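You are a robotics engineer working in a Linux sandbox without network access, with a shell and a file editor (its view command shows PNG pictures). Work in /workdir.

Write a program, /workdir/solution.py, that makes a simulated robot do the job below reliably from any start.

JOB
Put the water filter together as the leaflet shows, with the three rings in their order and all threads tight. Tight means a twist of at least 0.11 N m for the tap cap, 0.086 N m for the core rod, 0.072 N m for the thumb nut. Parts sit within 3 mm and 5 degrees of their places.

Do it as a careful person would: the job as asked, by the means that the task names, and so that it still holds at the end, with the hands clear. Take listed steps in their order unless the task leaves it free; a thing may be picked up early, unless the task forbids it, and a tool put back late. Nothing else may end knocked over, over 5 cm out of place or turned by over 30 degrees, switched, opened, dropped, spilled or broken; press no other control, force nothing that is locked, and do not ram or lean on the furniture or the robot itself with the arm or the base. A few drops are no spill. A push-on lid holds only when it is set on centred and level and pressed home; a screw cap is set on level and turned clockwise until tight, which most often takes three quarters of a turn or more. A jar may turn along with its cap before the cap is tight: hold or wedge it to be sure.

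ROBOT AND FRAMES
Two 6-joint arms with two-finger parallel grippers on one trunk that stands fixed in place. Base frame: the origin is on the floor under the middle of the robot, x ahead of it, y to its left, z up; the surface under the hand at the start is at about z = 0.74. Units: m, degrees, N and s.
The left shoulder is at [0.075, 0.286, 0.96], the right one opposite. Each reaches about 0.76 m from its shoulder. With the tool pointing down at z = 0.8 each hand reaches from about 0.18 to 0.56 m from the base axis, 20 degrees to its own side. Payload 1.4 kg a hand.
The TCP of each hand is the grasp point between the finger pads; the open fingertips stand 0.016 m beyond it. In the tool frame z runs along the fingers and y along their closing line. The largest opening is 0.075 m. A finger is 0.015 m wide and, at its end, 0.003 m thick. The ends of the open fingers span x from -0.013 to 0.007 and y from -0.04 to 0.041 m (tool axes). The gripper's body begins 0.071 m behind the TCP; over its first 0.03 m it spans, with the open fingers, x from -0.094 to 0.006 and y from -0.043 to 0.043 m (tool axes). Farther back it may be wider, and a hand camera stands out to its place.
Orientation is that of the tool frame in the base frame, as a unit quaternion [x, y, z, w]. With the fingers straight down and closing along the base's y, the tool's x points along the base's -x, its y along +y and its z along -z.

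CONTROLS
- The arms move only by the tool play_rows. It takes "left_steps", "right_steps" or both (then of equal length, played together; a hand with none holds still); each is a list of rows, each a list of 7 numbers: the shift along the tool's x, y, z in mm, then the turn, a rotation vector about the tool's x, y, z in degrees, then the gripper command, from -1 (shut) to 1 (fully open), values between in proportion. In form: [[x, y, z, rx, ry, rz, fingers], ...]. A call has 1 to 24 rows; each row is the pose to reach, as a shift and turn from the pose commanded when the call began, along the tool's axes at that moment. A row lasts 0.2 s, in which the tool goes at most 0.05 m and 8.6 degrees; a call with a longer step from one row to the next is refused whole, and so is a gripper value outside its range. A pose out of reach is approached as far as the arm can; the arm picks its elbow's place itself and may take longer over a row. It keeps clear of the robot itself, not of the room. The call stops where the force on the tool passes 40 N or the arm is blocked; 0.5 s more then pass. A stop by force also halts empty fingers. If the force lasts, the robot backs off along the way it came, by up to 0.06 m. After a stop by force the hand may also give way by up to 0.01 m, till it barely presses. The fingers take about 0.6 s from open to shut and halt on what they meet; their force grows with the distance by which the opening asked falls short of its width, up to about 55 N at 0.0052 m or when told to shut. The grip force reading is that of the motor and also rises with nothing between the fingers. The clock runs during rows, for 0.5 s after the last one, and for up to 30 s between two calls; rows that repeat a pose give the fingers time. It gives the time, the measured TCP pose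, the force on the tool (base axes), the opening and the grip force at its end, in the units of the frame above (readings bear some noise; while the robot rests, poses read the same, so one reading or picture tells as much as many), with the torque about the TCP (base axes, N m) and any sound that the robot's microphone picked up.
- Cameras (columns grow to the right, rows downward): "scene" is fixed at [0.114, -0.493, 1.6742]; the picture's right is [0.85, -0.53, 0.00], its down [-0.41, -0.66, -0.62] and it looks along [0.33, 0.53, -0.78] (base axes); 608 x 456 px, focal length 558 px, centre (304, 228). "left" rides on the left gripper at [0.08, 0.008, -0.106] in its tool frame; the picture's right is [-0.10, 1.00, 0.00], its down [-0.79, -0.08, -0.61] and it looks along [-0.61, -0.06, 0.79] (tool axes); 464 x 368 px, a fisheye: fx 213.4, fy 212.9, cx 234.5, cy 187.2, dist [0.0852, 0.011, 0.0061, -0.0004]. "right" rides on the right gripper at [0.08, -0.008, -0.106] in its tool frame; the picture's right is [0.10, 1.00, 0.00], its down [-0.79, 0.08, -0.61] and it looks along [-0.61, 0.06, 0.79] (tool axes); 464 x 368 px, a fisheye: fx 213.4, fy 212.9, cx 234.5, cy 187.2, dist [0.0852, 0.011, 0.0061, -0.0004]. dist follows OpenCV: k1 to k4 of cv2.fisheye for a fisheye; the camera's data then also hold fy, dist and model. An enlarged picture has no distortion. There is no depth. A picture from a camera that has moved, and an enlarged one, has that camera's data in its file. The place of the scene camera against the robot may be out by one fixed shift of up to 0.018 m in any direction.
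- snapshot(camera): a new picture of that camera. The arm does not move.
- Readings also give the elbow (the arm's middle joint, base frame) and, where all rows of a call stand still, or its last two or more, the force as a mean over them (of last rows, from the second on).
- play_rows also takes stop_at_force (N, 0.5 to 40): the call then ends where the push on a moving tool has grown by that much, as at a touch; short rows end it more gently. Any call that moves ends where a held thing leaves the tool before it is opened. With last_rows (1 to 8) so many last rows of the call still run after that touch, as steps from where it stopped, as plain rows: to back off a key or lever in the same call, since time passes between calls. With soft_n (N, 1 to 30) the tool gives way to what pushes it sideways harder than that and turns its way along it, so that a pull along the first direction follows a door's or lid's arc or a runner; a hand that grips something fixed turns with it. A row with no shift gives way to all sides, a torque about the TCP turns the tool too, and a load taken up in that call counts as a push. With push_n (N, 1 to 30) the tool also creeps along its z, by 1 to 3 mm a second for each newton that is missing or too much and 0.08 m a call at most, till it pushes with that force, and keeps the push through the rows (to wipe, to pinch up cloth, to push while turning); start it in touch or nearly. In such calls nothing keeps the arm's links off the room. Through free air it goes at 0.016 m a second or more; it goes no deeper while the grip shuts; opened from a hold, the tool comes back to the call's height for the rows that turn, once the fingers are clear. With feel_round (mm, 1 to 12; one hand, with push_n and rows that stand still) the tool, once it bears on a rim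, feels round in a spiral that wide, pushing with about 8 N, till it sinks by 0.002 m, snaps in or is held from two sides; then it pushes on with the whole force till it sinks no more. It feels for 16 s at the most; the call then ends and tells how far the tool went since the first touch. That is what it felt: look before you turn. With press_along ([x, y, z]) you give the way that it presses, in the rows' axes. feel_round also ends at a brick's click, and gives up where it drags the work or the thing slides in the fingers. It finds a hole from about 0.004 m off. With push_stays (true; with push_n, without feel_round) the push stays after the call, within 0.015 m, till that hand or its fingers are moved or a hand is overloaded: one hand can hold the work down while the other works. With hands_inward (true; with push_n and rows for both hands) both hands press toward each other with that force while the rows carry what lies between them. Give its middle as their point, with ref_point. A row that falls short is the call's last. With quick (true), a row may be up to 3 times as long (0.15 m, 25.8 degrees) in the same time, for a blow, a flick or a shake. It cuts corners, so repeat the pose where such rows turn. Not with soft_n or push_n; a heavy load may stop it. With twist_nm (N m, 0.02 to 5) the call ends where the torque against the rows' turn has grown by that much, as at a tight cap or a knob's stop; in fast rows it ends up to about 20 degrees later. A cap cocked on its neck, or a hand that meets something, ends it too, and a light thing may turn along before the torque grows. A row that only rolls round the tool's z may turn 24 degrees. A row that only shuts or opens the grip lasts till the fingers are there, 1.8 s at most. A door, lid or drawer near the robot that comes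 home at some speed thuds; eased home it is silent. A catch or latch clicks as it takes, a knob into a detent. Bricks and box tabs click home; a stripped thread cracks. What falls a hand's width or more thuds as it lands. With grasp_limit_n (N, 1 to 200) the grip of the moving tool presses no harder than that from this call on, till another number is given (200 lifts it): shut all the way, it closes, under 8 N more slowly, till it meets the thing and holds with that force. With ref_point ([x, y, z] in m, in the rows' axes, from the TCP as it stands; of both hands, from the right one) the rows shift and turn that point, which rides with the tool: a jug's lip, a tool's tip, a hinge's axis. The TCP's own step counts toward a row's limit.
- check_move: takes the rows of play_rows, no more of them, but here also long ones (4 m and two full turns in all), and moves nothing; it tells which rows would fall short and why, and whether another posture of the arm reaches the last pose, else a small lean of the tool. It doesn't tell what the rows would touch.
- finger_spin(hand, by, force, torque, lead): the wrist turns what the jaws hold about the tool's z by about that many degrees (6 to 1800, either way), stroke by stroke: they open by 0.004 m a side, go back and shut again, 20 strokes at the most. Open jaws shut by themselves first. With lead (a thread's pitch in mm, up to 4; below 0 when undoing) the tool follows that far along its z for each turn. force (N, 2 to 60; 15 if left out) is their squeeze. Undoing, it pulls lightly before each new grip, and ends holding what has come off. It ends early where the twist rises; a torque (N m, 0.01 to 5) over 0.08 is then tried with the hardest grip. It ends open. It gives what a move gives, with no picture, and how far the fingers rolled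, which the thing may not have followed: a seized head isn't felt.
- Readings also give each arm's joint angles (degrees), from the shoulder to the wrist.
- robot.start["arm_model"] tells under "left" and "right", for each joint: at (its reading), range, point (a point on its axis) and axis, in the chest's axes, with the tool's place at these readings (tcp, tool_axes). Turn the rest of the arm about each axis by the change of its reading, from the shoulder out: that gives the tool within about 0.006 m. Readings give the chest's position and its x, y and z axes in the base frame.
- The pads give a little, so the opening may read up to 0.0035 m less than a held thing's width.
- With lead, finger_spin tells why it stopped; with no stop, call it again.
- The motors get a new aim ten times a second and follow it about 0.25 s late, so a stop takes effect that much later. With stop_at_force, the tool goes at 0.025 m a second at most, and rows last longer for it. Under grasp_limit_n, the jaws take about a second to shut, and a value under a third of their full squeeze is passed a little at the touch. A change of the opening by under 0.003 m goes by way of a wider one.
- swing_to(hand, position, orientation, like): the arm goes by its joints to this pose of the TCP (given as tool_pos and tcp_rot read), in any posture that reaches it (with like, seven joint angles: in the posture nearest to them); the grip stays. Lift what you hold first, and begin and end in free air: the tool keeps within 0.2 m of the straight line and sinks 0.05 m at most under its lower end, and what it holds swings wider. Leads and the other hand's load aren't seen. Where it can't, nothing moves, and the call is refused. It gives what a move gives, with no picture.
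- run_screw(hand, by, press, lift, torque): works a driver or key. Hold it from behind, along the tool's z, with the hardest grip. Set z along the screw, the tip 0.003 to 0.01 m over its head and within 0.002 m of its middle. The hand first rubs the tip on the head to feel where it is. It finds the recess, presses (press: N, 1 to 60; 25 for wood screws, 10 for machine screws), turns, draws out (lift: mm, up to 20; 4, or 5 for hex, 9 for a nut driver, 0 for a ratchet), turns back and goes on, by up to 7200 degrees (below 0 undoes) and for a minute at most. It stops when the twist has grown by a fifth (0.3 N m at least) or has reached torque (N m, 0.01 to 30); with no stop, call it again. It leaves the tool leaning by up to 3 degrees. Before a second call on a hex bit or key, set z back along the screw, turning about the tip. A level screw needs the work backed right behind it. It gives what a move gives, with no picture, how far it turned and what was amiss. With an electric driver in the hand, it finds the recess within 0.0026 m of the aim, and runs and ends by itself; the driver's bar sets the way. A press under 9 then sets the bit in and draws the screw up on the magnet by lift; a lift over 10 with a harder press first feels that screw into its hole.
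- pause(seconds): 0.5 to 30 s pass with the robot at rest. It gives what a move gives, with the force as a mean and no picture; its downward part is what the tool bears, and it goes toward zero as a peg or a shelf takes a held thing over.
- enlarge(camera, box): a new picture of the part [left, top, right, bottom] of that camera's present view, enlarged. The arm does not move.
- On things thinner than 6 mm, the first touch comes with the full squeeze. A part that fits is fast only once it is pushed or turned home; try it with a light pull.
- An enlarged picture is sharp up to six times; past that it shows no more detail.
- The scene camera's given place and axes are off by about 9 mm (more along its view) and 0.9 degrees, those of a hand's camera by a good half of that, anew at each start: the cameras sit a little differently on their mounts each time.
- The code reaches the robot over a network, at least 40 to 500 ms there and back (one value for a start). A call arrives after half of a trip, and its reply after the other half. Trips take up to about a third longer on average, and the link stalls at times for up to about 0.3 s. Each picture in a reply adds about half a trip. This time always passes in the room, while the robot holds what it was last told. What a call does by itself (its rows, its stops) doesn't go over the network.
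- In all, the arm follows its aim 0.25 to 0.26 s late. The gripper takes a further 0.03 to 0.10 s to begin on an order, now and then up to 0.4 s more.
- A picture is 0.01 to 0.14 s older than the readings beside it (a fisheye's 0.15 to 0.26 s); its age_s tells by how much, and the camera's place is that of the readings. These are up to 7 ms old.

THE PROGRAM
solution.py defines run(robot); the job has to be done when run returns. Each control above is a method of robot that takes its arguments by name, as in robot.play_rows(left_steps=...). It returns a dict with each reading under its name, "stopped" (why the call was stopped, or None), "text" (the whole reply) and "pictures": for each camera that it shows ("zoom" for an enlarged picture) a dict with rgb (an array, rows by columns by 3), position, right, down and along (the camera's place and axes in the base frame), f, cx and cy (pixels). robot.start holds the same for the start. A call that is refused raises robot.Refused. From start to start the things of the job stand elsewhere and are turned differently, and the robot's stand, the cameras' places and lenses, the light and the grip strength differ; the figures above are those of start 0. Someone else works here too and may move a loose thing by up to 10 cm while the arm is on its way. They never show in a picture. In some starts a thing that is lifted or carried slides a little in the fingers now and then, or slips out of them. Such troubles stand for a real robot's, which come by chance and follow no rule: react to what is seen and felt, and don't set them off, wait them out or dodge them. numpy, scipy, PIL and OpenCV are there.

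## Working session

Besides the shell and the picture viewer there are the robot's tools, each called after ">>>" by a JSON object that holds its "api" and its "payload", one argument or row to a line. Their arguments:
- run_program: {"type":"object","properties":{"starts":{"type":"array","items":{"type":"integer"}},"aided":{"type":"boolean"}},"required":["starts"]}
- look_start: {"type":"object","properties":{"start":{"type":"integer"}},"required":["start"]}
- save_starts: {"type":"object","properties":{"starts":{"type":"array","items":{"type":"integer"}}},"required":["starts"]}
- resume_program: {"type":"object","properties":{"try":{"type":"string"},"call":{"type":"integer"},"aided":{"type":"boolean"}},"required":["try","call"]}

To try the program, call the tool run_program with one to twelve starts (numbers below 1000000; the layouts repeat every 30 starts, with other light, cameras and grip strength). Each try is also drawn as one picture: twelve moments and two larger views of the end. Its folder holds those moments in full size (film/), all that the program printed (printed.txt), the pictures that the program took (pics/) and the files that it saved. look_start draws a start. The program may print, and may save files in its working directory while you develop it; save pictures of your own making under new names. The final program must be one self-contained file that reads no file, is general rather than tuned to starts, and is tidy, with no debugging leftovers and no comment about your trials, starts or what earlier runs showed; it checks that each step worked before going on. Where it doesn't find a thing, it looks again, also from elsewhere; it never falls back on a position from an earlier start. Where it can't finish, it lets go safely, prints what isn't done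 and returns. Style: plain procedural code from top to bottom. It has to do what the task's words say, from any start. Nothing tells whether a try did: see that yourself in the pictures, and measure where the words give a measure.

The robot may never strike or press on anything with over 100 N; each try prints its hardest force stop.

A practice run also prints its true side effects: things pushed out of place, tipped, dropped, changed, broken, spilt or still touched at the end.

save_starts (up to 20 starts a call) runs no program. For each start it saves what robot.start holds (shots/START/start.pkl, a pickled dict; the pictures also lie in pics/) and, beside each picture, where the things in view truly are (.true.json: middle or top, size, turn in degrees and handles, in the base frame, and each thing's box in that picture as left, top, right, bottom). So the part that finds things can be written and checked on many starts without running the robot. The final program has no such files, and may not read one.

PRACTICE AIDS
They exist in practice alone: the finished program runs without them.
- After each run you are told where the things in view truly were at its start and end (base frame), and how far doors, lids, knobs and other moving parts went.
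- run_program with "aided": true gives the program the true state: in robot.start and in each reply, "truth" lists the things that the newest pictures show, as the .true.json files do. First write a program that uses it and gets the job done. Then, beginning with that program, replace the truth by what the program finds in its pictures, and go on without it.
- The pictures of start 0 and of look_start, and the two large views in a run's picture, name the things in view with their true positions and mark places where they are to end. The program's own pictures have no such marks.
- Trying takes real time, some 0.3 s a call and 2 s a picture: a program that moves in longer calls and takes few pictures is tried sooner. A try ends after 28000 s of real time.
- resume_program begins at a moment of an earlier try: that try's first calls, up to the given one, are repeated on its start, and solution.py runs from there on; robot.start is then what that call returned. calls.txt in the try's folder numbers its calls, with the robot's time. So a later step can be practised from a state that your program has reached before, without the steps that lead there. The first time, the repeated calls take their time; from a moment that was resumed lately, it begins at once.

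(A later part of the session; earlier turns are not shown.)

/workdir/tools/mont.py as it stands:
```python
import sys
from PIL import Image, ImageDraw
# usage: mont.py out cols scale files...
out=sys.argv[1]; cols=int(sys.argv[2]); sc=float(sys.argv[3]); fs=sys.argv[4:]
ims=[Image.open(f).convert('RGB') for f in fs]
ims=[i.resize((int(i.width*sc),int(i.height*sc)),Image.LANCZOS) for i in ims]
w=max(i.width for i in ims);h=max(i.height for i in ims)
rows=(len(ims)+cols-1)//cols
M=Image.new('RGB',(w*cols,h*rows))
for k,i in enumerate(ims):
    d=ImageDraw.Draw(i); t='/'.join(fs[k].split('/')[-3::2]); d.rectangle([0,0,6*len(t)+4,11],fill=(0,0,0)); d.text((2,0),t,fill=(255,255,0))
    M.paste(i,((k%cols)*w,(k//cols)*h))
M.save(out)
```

```bash
cd /workdir; grep '#' runs/006*/out.txt | cut -c1-300; tail -n 10 runs/006_start12/out.txt | cut -c1-200; tail -qn1 runs/006*/out.txt; f=($(ls runs/006_start12/pics/*.png)); python3 tools/mont.py tmp/m.png 4 1 ${f[3]} ${f[4]} ${f[5]} ${f[@]: -7}
```

```text
58  left cmd [ 270.  420. 1000.] err [ 0.3 -2.2 -4.2] dq [-0.32  0.52  0.5  -0.18 -0.33  0.34] F [-0.7, -1.6, -2.5] T [-0.02, -0.04, 0.01] gap 0.0749 0.0 101.9
59  right cmd [494.94  36.4  932.  ] err [-6.04 -3.2   1.7 ] dq [ 0.07 -1.16  1.41  0.56  0.06  0.45] F [-8.0, -5.7, -1.7] T [0.0, 0.09, -0.04] gap 0.0486 0.0 103.8
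60  right cmd [494.94  36.4  862.  ] err [0.56 2.7  8.3 ] dq [ 0.12 -0.27 -1.26  1.06  0.09  0.51] F [0.5, 0.4, 1.7] T [-0.04, 0.05, 0.04] gap 0.0486 0.1 105.7
62  right cmd [494.94  36.4  862.  ] err [ 3.16 -1.1   5.9 ] dq [ 0.02 -0.33 -0.58  0.35 -1.11  0.3 ] F [1.5, 0.5, 2.5] T [-0.02, 0.04, -0.05] gap 0.0154 56.7 107.7
64  right cmd [494.94  36.4  892.  ] err [ -8.74  -9.5  -20.1 ] dq [-0.1   1.01  1.7   0.95 -0.5   0.26] F [-5.8, -4.3, -6.1] T [0.06, -0.12, -0.01] gap 0.0154 57.0 110.1
66  right cmd [429.94  36.4  892.  ] err [ -0.44  -5.5  -21.5 ] dq [-0.2   2.72 -0.38  0.52 -0.78  0.08] F [5.8, 3.8, -4.6] T [-0.02, -0.01, 0.0] gap 0.0154 56.7 113.1
67  right cmd [429.94  36.4  859.  ] err [ 0.16 -4.2   9.3 ] dq [-0.38 -0.42 -1.75  3.08 -0.06  0.16] F [3.3, 2.1, 6.7] T [-0.11, 0.18, 0.03] gap 0.0154 57.2 115.8
68  right cmd [429.94  36.4  862.  ] err [ 1.36 -3.1   3.6 ] dq [-0.35 -0.3  -0.41  0.9  -0.1   0.14] F [0.2, -0.6, 1.6] T [-0.1, 0.08, -0.01] gap 0.0483 0.0 117.1
69  right cmd [429.94  36.4  942.  ] err [  1.36  -2.5  -11.8 ] dq [-0.31  0.97  0.82 -0.77 -0.04  0.04] F [-1.0, -0.2, -1.6] T [0.03, -0.02, -0.04] gap 0.0483 0.1 118.8
289.02653884887695 1797987237.769985
289.02653884887695 1797987237.769985
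259.0955319404602 1797987237.8527894
312.8588364124298 1797987287.4617443
280.32608819007874 1797987239.292436
272.0684895515442 1797987239.4210656
266.0751986503601 1797987285.4421906
```

View /workdir/tmp/m.png

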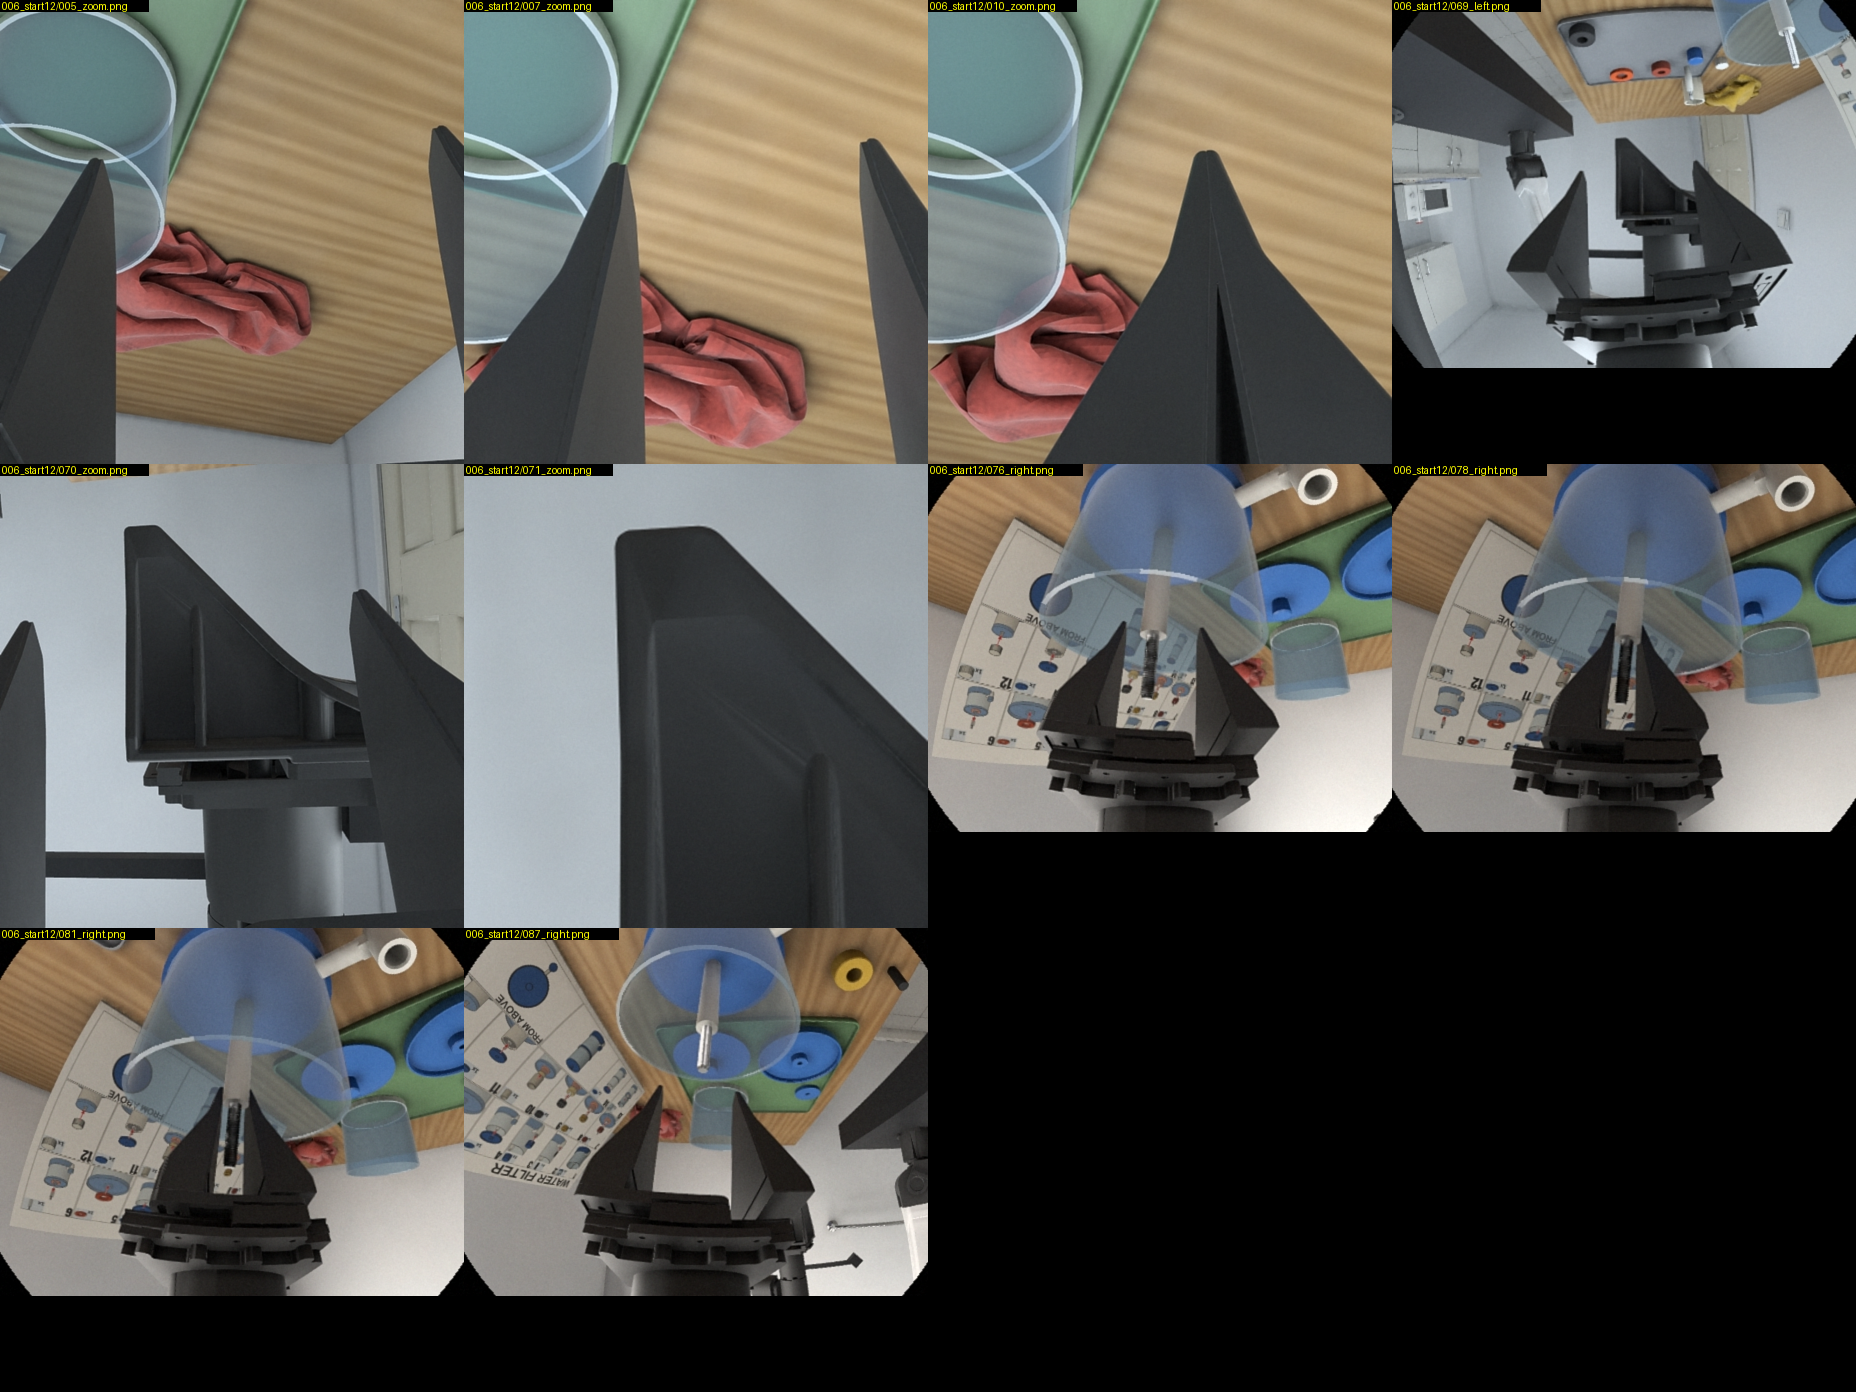

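```bash
cd /workdir && ls -la . src tools runs && cat src/shapes.py
```

```text
.:
total 48
drwxr-xr-x  9 agent agent 4096 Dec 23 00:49 .
drwxr-xr-x 22 root  root  4096 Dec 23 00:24 ..
drwxr-xr-x  2 agent agent 4096 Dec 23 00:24 pics
drwxr-xr-x 16 agent agent 4096 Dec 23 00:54 runs
drwxr-xr-x 22 agent agent 4096 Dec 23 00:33 shots
-rw-r--r--  1 agent agent 6527 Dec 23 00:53 solution.py
drwxr-xr-x  2 agent agent 4096 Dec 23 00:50 src
drwxr-xr-x  3 agent agent 4096 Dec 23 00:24 start0
drwxr-xr-x  2 agent agent 4096 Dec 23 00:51 tmp
drwxr-xr-x  2 agent agent 4096 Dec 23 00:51 tools

runs:
total 64
drwxr-xr-x 16 agent agent 4096 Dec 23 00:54 .
drwxr-xr-x  9 agent agent 4096 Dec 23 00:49 ..
drwxr-xr-x  4 agent agent 4096 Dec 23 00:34 002_start0
drwxr-xr-x  4 agent agent 4096 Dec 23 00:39 003_start0
drwxr-xr-x  4 agent agent 4096 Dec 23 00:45 004_start0
drwxr-xr-x  4 agent agent 4096 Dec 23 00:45 004_start11
drwxr-xr-x  4 agent agent 4096 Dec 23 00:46 004_start5
drwxr-xr-x  4 agent agent 4096 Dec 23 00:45 004_start7
drwxr-xr-x  4 agent agent 4096 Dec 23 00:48 005_start11
drwxr-xr-x  4 agent agent 4096 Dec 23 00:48 005_start7
drwxr-xr-x  4 agent agent 4096 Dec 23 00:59 006_start12
drwxr-xr-x  4 agent agent 4096 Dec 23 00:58 006_start14
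drwxr-xr-x  4 agent agent 4096 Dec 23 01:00 006_start19
drwxr-xr-x  4 agent agent 4096 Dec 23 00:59 006_start2
drwxr-xr-x  4 agent agent 4096 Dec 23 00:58 006_start3
drwxr-xr-x  4 agent agent 4096 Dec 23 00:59 006_start6

src:
total 24
drwxr-xr-x 2 agent agent  4096 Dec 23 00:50 .
drwxr-xr-x 9 agent agent  4096 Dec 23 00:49 ..
-rw-r--r-- 1 agent agent  1375 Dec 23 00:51 shapes.py
-rw-r--r-- 1 agent agent 10453 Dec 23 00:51 vision.py

tools:
total 56
drwxr-xr-x 2 agent agent 4096 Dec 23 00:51 .
drwxr-xr-x 9 agent agent 4096 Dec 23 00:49 ..
-rw-r--r-- 1 agent agent 1766 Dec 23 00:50 bundle.py
-rw-r--r-- 1 agent agent 2509 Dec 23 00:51 cal0.py
-rw-r--r-- 1 agent agent 2836 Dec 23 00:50 cal1.py
-rw-r--r-- 1 agent agent 1684 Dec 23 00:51 cal2.py
-rw-r--r-- 1 agent agent 1280 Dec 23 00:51 cal3.py
-rw-r--r-- 1 agent agent 1629 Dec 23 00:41 k2.py
-rw-r--r-- 1 agent agent 2369 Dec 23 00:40 kin.py
-rw-r--r-- 1 agent agent  883 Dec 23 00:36 lay.py
-rw-r--r-- 1 agent agent  768 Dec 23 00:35 leaf.py
-rw-r--r-- 1 agent agent 1604 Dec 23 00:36 lib0.py
-rw-r--r-- 1 agent agent 3103 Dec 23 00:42 lib1.py
-rw-r--r-- 1 agent agent  631 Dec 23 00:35 mont.py
# Half sections of the parts as (radius, height) in mm; all of them are round.
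RING = [(8.7, 0.5), (22, 0.5), (22, 18.5), (21, 20), (9.6, 20), (8.7, 18.5), (8.7, 0.5)]
SECTION = {
    "plunger": [(0, 0), (4.5, 0), (6, 2.5), (6, 34.5), (5.1, 36), (0, 36)],
    "cap": [(0, 0), (16, 0), (16, 24.7), (0, 27)],
    "nut": [(0, 0), (15, 0), (15, 17.8), (0, 20)],
    "rod": [(0, 0), (8, 0), (8, 62), (4, 63), (4, 84.4), (3, 86), (0, 86)],
    "mineral": RING, "sand": RING, "carbon": RING,
    "gasket": [(14.6, 0), (28, 0), (28, 9), (14.6, 9), (14.6, 0)],
    "plate": [(5.4, 0), (28, 0), (28, 9), (5.4, 9), (5.4, 0)],
    "sleeve": [(22.8, 1.5), (28, 0), (28, 65), (23.7, 65), (22.8, 63.5), (22.8, 1.5)],
    "deck": [(4.5, 0), (60, 0), (61, 6), (69.5, 6), (69.5, 18), (67.1, 18), (66, 10), (14, 10), (14, 20.4),
             (13, 22), (4.5, 22), (4.5, 0)],
    "lid": [(0, 0), (60, 0), (61, 6), (67, 6), (67, 10), (11, 15), (13, 35), (11, 37), (0, 37)],
    "foot": [(62, 0), (64.5, 0), (65, 12), (62, 12), (62, 0)],
    "upper wall": [(65, 12), (65, 118), (62.6, 118)],
    "base": [(0, 0), (72, 0), (70, 35), (66, 39), (8, 39), (8, 129), (4, 129), (4, 165.4), (3, 167), (0, 167)],
    "lower wall": [(65, 39), (65, 135), (62.5, 135)],
    "tap": [(0, 22), (4.8, 22), (10.5, 39), (10.5, 70), (7.5, 70), (6.5, 68.5), (6.5, 45), (0, 45)],
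}
CLEAR = ("upper wall", "lower wall")
```

```bash
cd /workdir && cat src/vision.py && cat tools/k2.py tools/lib1.py
```

```text
import numpy as np, cv2
from scipy.spatial.transform import Rotation
from shapes import *

def turn(v):
    return cv2.Rodrigues(np.asarray(v, float))[0]

def turn_of(R):
    return Rotation.from_matrix(R).as_rotvec()

def unit(v):
    return v / np.linalg.norm(v, axis=-1, keepdims=True)

def as_view(pic):
    R = Rotation.from_matrix(np.array([pic["right"], pic["down"], pic["along"]]).T).as_matrix()
    fish = pic.get("model") == "fisheye"
    return {"rgb": np.ascontiguousarray(pic["rgb"]), "p": 1000 * np.array(pic["position"]), "R": R,
            "f": np.array([pic["f"], pic.get("fy", pic["f"])]),
            "c": np.array([pic["cx"], pic["cy"]]) - 0.5, "dist": pic["dist"] if fish else None}

def project(view, X):
    v = (X - view["p"]) @ view["R"]
    if view["dist"] is None:
        return v[..., :2] / np.maximum(v[..., 2:], 1e-3) * view["f"] + view["c"]
    side = np.hypot(v[..., 0], v[..., 1]) + 1e-9
    t = np.arctan2(side, v[..., 2])
    bent = t * np.polyval([*view["dist"][::-1], 1], t * t)
    return v[..., :2] * (bent / side)[..., None] * view["f"] + view["c"]

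def sample(image, uv):
    uv = np.asarray(uv, np.float32)
    flat = uv.reshape(len(uv), -1, 2)
    out = cv2.remap(image, flat[..., 0], flat[..., 1], cv2.INTER_LINEAR, borderMode=cv2.BORDER_REPLICATE)
    return out.reshape(uv.shape[:-1] + image.shape[2:])

def hidden(model, X, eye, slack=0.15):
    """Which points (model frame) the model's solid pieces hide from the eye."""
    out = np.zeros(len(X), bool)
    d = unit(eye - X)
    for name, at in model:
        if name in CLEAR:
            continue
        s = np.array(SECTION[name], float)
        r0, z0, dr, dz = s[:-1, 0], s[:-1, 1], np.diff(s[:, 0]), np.diff(s[:, 1])
        x = X - at
        xx, xd, dd = ((a[:, :2] * b[:, :2]).sum(1)[:, None] for a, b in ((x, x), (x, d), (d, d)))
        flat = np.abs(dz) < 1e-6
        with np.errstate(all="ignore"):
            t = (z0[flat] - x[:, 2:]) / d[:, 2:]
            along = (np.sqrt(xx + 2 * t * xd + t * t * dd) - r0[flat]) / dr[flat]
            out |= ((t > slack) & (along > 0) & (along < 1)).any(1)
            k = dr[~flat] / dz[~flat]
            r = r0[~flat] + k * (x[:, 2:] - z0[~flat])
            a, b, c = dd - (k * d[:, 2:]) ** 2, xd - r * k * d[:, 2:], xx - r * r
            root = np.sqrt(b * b - a * c)
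            for t in ((-b - root) / a, (-b + root) / a):
                along = (x[:, 2:] + t * d[:, 2:] - z0[~flat]) / dz[~flat]
                out |= ((t > slack) & (along >= 0) & (along <= 1)).any(1)
    return out

def outline(model, eye, angle):
    """Points and tangents (model frame) of the edges that the eye sees, about step mm apart."""
    X, T, ID = [], [], []
    for m, (name, at) in enumerate(model):
        s = SECTION[name]
        e = eye - at
        step = angle * np.linalg.norm(e - [0, 0, s[-2][1]])
        for i, (r, z) in enumerate(s[:-1] if s[0] == s[-1] else s):
            if r > 0:
                a = np.linspace(0, 2 * np.pi, max(8, int(2 * np.pi * r / step)), endpoint=False)
                X.append(np.c_[r * np.cos(a), r * np.sin(a), 0 * a + z] + at)
                T.append(np.c_[-np.sin(a), np.cos(a), 0 * a])
                ID.append(np.c_[0*a+m,0*a+i,0*a,a])
        for i, ((r0, z0), (r1, z1)) in enumerate(zip(s, s[1:])):
            if z1 - z0 > step:
                graze = (r0 + (r1 - r0) * (e[2] - z0) / (z1 - z0)) / (np.hypot(e[0], e[1]) + 1e-9)
                for side in (-1, 1) if abs(graze) < 1 else ():
                    a = np.arctan2(e[1], e[0]) + side * np.arccos(graze)
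                    ends = np.array([[r * np.cos(a), r * np.sin(a), z] for r, z in ((r0, z0), (r1, z1))])
                    n = max(1, int(np.linalg.norm(np.cross(ends[1] - ends[0], unit(e - ends[0]))) / step))
                    t = (np.arange(n) + 0.5) / n
                    X.append(ends[0] + t[:, None] * (ends[1] - ends[0]) + at)
                    T.append(np.tile(unit(ends[1] - ends[0]), (n, 1)))
                    ID.append(np.c_[0*t+m,0*t+i,t,0*t+a])
    X, T, ID = np.vstack(X), np.vstack(T), np.vstack(ID)
    seen = ~hidden(model, X, eye)
    return X[seen], T[seen], ID[seen]

def model_edges(view, model, p, R, covers=(), spacing=5.0):
    """The model's visible edge points with their pixels and normals."""
    eye = (view["p"] - p) @ R
    X, T, ID = outline(model, eye, spacing / view["f"][0])
    W = X @ R.T + p
    uv = project(view, W)
    n = unit(project(view, W + 0.05 * T @ R.T) - uv + 1e-12)[:, ::-1] * [1, -1]
    keep = np.all((uv > 3) & (uv < np.array(view["rgb"].shape[1::-1]) - 4), axis=1)
    for other, q, Q in covers:
        keep &= ~hidden(other, (W - q) @ Q, (view["p"] - q) @ Q)
    if "mask" in view and len(uv):
        keep &= sample(view["mask"], uv) == 0
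    return X[keep], uv[keep], n[keep], ID[keep]

def edges_near(view, uv, n, reach):
    """Offsets and strengths of the picture's edges along each normal."""
    if "soft" not in view:
        view["soft"] = cv2.GaussianBlur(view["rgb"].astype(np.float32), (0, 0), 0.8)
    offs = np.arange(-reach - 2, reach + 3.0)
    line = uv[:, None] + offs[None, :, None] * n[:, None]
    side = (n[:, ::-1] * [1, -1])[:, None]
    colour = sum(sample(view["soft"], line + k * side) for k in (-1.5, 0, 1.5)) / 3
    g = np.linalg.norm(colour[:, 2:] - colour[:, :-2], axis=2) / 2
    a, b, c = g[:, :-2], g[:, 1:-1], g[:, 2:]
    peak = (b > a) & (b >= c) & (b > 1.5) & (b > 0.3 * cv2.dilate(g, np.ones((1, 9)))[:, 1:-1])
    where = offs[2:-2] + np.where(peak, 0.5 * (a - c) / np.minimum(a - 2 * b + c, -1e-6), 0)
    return where, np.where(peak, b * b / (b * b + 36), 0)

def fit(views, model, p, R, shift=10.0, tilt=3.0, widths=(5, 3, 2, 1.2, 0.8), covers=(), prior=None, spin=None, spacing=5.0):
    """Pose at which the model's edges lie on the pictures' edges; shift (mm) and tilt (degrees) say how well it was known."""
    p0, R0 = prior or (p, R)
    known = np.diag(1 / np.r_[np.ones(3) * shift, np.radians([tilt, tilt, spin or tilt])] ** 2)
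    for width in widths:
        found = []
        for view in views:
            X, uv, n, ID = model_edges(view, model, p, R, covers, spacing)
            if len(X):
                found.append((view, X, uv, n, *edges_near(view, uv, n, int(3 * width + 2)), ID))
        if not found:
            return {"p": p, "R": R, "score": 0.0, "count": 0}
        for _ in range(4):
            H, b, hits = known.copy(), known @ np.r_[p0 - p, turn_of(R0 @ R.T)], []
            dbg=[]
            for view, X, uv, n, where, strength, ID in found:
                arm = X @ R.T
                now = project(view, arm + p)
                grad = np.stack([((project(view, arm + p + 0.01 * e) - now) * n).sum(1) * 100 for e in np.eye(3)], 1)
                J = np.c_[grad, np.cross(arm, grad)]
                miss = where - ((now - uv) * n).sum(1)[:, None]
                like = strength * np.exp(-0.5 * (miss / width) ** 2)
                total = like.sum(1)
                w = total / (total + 0.25) / (2 * width + 1) ** 2
                res = (like * miss).sum(1) / (total + 1e-9)
                H += J.T @ (J * w[:, None])
                b += J.T @ (w * res)
                hits.append(like.max(1))
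                dbg.append(dict(J=J,grad=grad,w=w,res=res,ID=ID,uv=now,hit=hits[-1],view=view))
            d = np.linalg.solve(H, b)
            p, R = p + d[:3], turn(d[3:]) @ R
    hits = np.concatenate(hits)
    return {"p": p, "R": R, "score": hits.mean(), "count": len(hits), "cov": np.linalg.inv(H), "dbg":dbg}

def aimed(view, target, half, size):
    """The picture as an ideal camera at the same place would take it, looking at target with half mm to each side."""
    z = unit(target - view["p"])
    x = unit(np.cross(view["R"][:, 1], z))
    R = np.c_[x, np.cross(z, x), z]
    f = size / 2 / half * np.linalg.norm(target - view["p"])
    c = (size - 1) / 2
    u, v = np.meshgrid((np.arange(size) - c) / f, (np.arange(size) - c) / f)
    uv = project(view, view["p"] + 100 * np.dstack([u, v, np.ones_like(u)]) @ R.T)
    mask = np.any((uv < 0) | (uv > np.array(view["rgb"].shape[1::-1]) - 1), axis=2)
    if "mask" in view:
        mask |= sample(view["mask"], uv) > 0
    rgb = cv2.GaussianBlur(view["rgb"], (0, 0), max(0.3, 0.4 * view["f"][0] / f))
    return {"rgb": sample(rgb, uv), "p": view["p"], "R": R, "f": np.array([f, f]), "c": np.array([c, c]),
            "dist": None, "mask": mask.astype(np.uint8)}

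def extent(model):
    """Middle and radius of a ball around the model."""
    pts = np.array([at + np.array([r * a, r * b, z]) for name, at in model for r, z in SECTION[name]
                    for a, b in ((1, 0), (-1, 0), (0, 1), (0, -1))])
    middle = (pts.min(0) + pts.max(0)) / 2
    return middle, np.linalg.norm(pts - middle, axis=1).max()

def search(view, model, p, R, reach, covers=(), depths=(0,)):
    """The place within reach mm across the line of sight where the model's outline matches best."""
    middle, radius = extent(model)
    target = p + R @ middle
    half = 1.15 * radius + reach
    size = int(min(360, 2 * half / radius * 55))
    small = aimed(view, target, half, size)
    soft = cv2.GaussianBlur(small["rgb"].astype(np.float32), (0, 0), 0.8)
    gx, gy = (cv2.Sobel(soft, cv2.CV_32F, a, 1 - a) / 8 for a in (1, 0))
    xx, yy, xy = (gx * gx).sum(2), (gy * gy).sum(2), (gx * gy).sum(2)
    gain = (small["mask"] == 0) / (xx + yy + 30 + 0.5 * cv2.dilate(xx + yy, np.ones((3, 3))))
    field = [cv2.GaussianBlur((g * gain).astype(np.float32), (0, 0), 1.0) for g in (xx - yy, 2 * xy)]
    m = int(reach * size / 2 / half) + 1
    field = [cv2.copyMakeBorder(g, m, m, m, m, cv2.BORDER_CONSTANT) for g in field]
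    best = (-1, p)
    for depth in depths:
        q = p + depth * small["R"][:, 2]
        _, uv, n, _ = model_edges({k: v for k, v in small.items() if k != "mask"}, model, q, R, covers, 1.5)
        score = 0
        for g, part in zip(field, (n[:, 0] ** 2 - n[:, 1] ** 2, 2 * n[:, 0] * n[:, 1])):
            stamp = np.zeros((size, size), np.float32)
            np.add.at(stamp, tuple(np.rint(uv).astype(int).T[::-1]), part / max(len(uv), 1))
            score = score + cv2.matchTemplate(g, stamp, cv2.TM_CCORR)
        _, top, _, at = cv2.minMaxLoc(score)
        if top > best[0]:
            far = np.linalg.norm(target - view["p"]) + depth
            best = (top, q + small["R"][:, :2] @ (np.array(at) - m) * far / small["f"][0])
    return best[1]
import numpy as np
from scipy.spatial.transform import Rotation as Rot
BASE={'left':np.array([0.06,0.3,0.96]),'right':np.array([0.06,-0.3,0.96])}
L1=0.264;L2=np.hypot(.245,.06);A2=np.arctan2(.06,.245)
LO=np.radians([-140,-88,2,-88,-88,-118]);HI=np.radians([140,118,175,88,88,118])
def rz(a):c,s=np.cos(a),np.sin(a);return np.array([[c,-s,0],[s,c,0],[0,0,1]])
def ry(a):c,s=np.cos(a),np.sin(a);return np.array([[c,0,s],[0,1,0],[-s,0,c]])
def rx(a):c,s=np.cos(a),np.sin(a);return np.array([[1,0,0],[0,c,-s],[0,s,c]])
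def fk(h,q):
    R=rz(q[0]);p=BASE[h]+R@[.02,0,0]
    R=R@ry(q[1]);p=p+R@[0,0,L1]
    R=R@ry(q[2]-np.pi/2);p=p+R@[.245,0,.06]
    R=R@ry(q[3]);p=p+R@[.074,0,0]
    R=R@rz(q[4])@rx(q[5]);p=p+R@[.1663,0,-.044]
    return p,R@ry(np.pi/2)
def ik(h,p,R):
    w=p-.1663*R[:,2]-.044*R[:,0]-BASE[h]
    q1=np.arctan2(w[1],w[0]);B=rz(-q1);w=B@w;T=B@R@ry(-np.pi/2)
    z=T[:,0];pit=np.arctan2(-z[2],z[0]);q5=np.arcsin(np.clip(z[1],-1,1))
    X=rz(-q5)@ry(-pit)@T;q6=np.arctan2(X[2,1],X[1,1])
    x=w[0]-.02-.074*np.cos(pit);y=w[2]+.074*np.sin(pit);d=np.hypot(x,y)
    c=(d*d-L1*L1-L2*L2)/(2*L1*L2)
    if abs(c)>1:return None
    b=np.arccos(c);q2=np.arctan2(x,y)-np.arctan2(L2*np.sin(b),L1+L2*np.cos(b));q3=b+A2
    return np.array([q1,q2,q3,pit-q2-q3+np.pi/2,q5,q6])
def margin(h,p,R):
    q=ik(h,np.array(p),R)
    return -99 if q is None else np.degrees(min((q-LO).min(),(HI-q).min(),q[2]-A2-.1))
def down(yaw=0,pitch=0):
    return rz(np.radians(yaw))@ry(np.radians(180-pitch))
def qread(h,r):
    a=np.array(r[h+'_joint angles'])[[0,1,3,4,5,6]];a[4]-=90
    return a*([-1,1,1,1,1,-1] if h=='left' else [1,1,1,1,-1,1])
import pickle, time, os, sys, cv2
np.set_printoptions(precision=2,suppress=True,linewidth=200)
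S={}
LOG=[]
def call(name,tag=None,**kw):
    t=time.time()
    r=getattr(S['robot'],name)(**kw)
    if 'left_tool_pos' in r: S['r']=r
    for x in r.get('truth',[]): S['T'][x['name']]=x
    LOG.append((name,kw,{k:v for k,v in r.items() if k!='pictures'},{c:{k:v for k,v in p.items() if k!='rgb'} for c,p in r.get('pictures',{}).items()},time.time()-t,tag,dict(S['cmd'])))
    ex=[l for l in r['text'].split('\n') if not l.startswith(('left_','right_','time','chest','taken','left joints','right joints')) and 'times; it' not in l]
    if ex or r['stopped']: print('  #',len(LOG),name,r['stopped'],ex)
    return r
def pose(h):
    r=S['r']; return np.array(r[h+'_tool_pos']),Rot.from_quat(r[h+'_tcp_rot']).as_matrix()
def init(robot):
    S['robot']=robot;S['r']=robot.start;S['T']={x['name']:x for x in robot.start.get('truth',[])}
    S['cmd']={h:pose(h) for h in('left','right')};S['g']={'left':1,'right':1}
def play(h,poses,**kw):
    p0,R0=S['cmd'][h]
    rows=[[float(x) for x in [*(R0.T@(p-p0)*1000),*Rot.from_matrix(R0.T@R).as_rotvec(degrees=True),S['g'][h]]] for p,R in poses]
    S['cmd'][h]=poses[-1]
    r=call('play_rows',**{h+'_steps':rows},**kw)
    return r
def show(h,t=''):
    r=S['r'];q,Q=pose(h);p,R=S['cmd'][h]
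    print(len(LOG),t,h,'cmd',p*1000,'err',(q-p)*1000,'dq',np.degrees(ik(h,q,Q)-ik(h,p,R)),'F',r[h+'_wrist_force'],'T',r[h+'_ft_torque'],'gap',r[h+'_finger_gap'],r[h+'_gripper_force'],r['time'])
def move(h,p,R=None,g=None,step=0.04,hold=0,**kw):
    p=np.array(p,float)
    if g is not None:S['g'][h]=g
    p0,R0=S['cmd'][h]
    if R is None:R=R0
    assert margin(h,p,R)>0,(p,margin(h,p,R))
    q0,q1=ik(h,p0,R0),ik(h,p,R)
    for n in range(1,60):
        P=[fk(h,q0+(q1-q0)*k/n) for k in range(n+1)]
        if all(np.linalg.norm(a[0]-b[0])<=step and Rot.from_matrix(a[1].T@b[1]).magnitude()<.145 for a,b in zip(P,P[1:])):break
    P=P[1:]+[P[-1]]*hold
    for i in range(0,len(P),24): r=play(h,P[i:i+24],**kw)
    show(h)
    return r
def radial(h,p,pitch=0,m=2):
    yaw=np.degrees(np.arctan2(*(np.array(p)-BASE[h])[1::-1]))
    while margin(h,p,down(yaw,pitch))<m and pitch<80:pitch+=1
    return down(yaw,pitch)
def camof(h):
    st=S['robot'].start;c=st['pictures'][h];p0=np.array(st[h+'_tool_pos']);R0=Rot.from_quat(st[h+'_tcp_rot']).as_matrix()
    p,R=pose(h);D=R@R0.T
    return p+D@(c['position']-p0),D@np.array([c['right'],c['down'],c['along']]).T,c
def zoom(h,x,rad,tag=None):
    p,R,c=camof(h);v=R.T@(np.array(x)-p);d=np.linalg.norm(v);th=np.arccos(v[2]/d)
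    td=th*(1+sum(k*th**(2*i+2) for i,k in enumerate(c['dist'])))
    u=v[:2]/np.linalg.norm(v[:2])*td*c['f']+[c['cx'],c['cy']];s=rad/d*c['f']
    b=[max(0,u[0]-s),max(0,u[1]-s),min(464,u[0]+s),min(368,u[1]+s)]
    return call('enlarge',tag,camera=h,box=[int(round(t)) for t in b])
def dump():
    pickle.dump(LOG,open('log.pkl','wb'))
def tankaxis():
    t=S['T']['lower tank'];a=np.radians(t['yaw']-90);d=np.array([np.cos(a),np.sin(a),0])
    c=np.array(t['centre'])-0.023*d;c[2]=0.74
    return c,d
```

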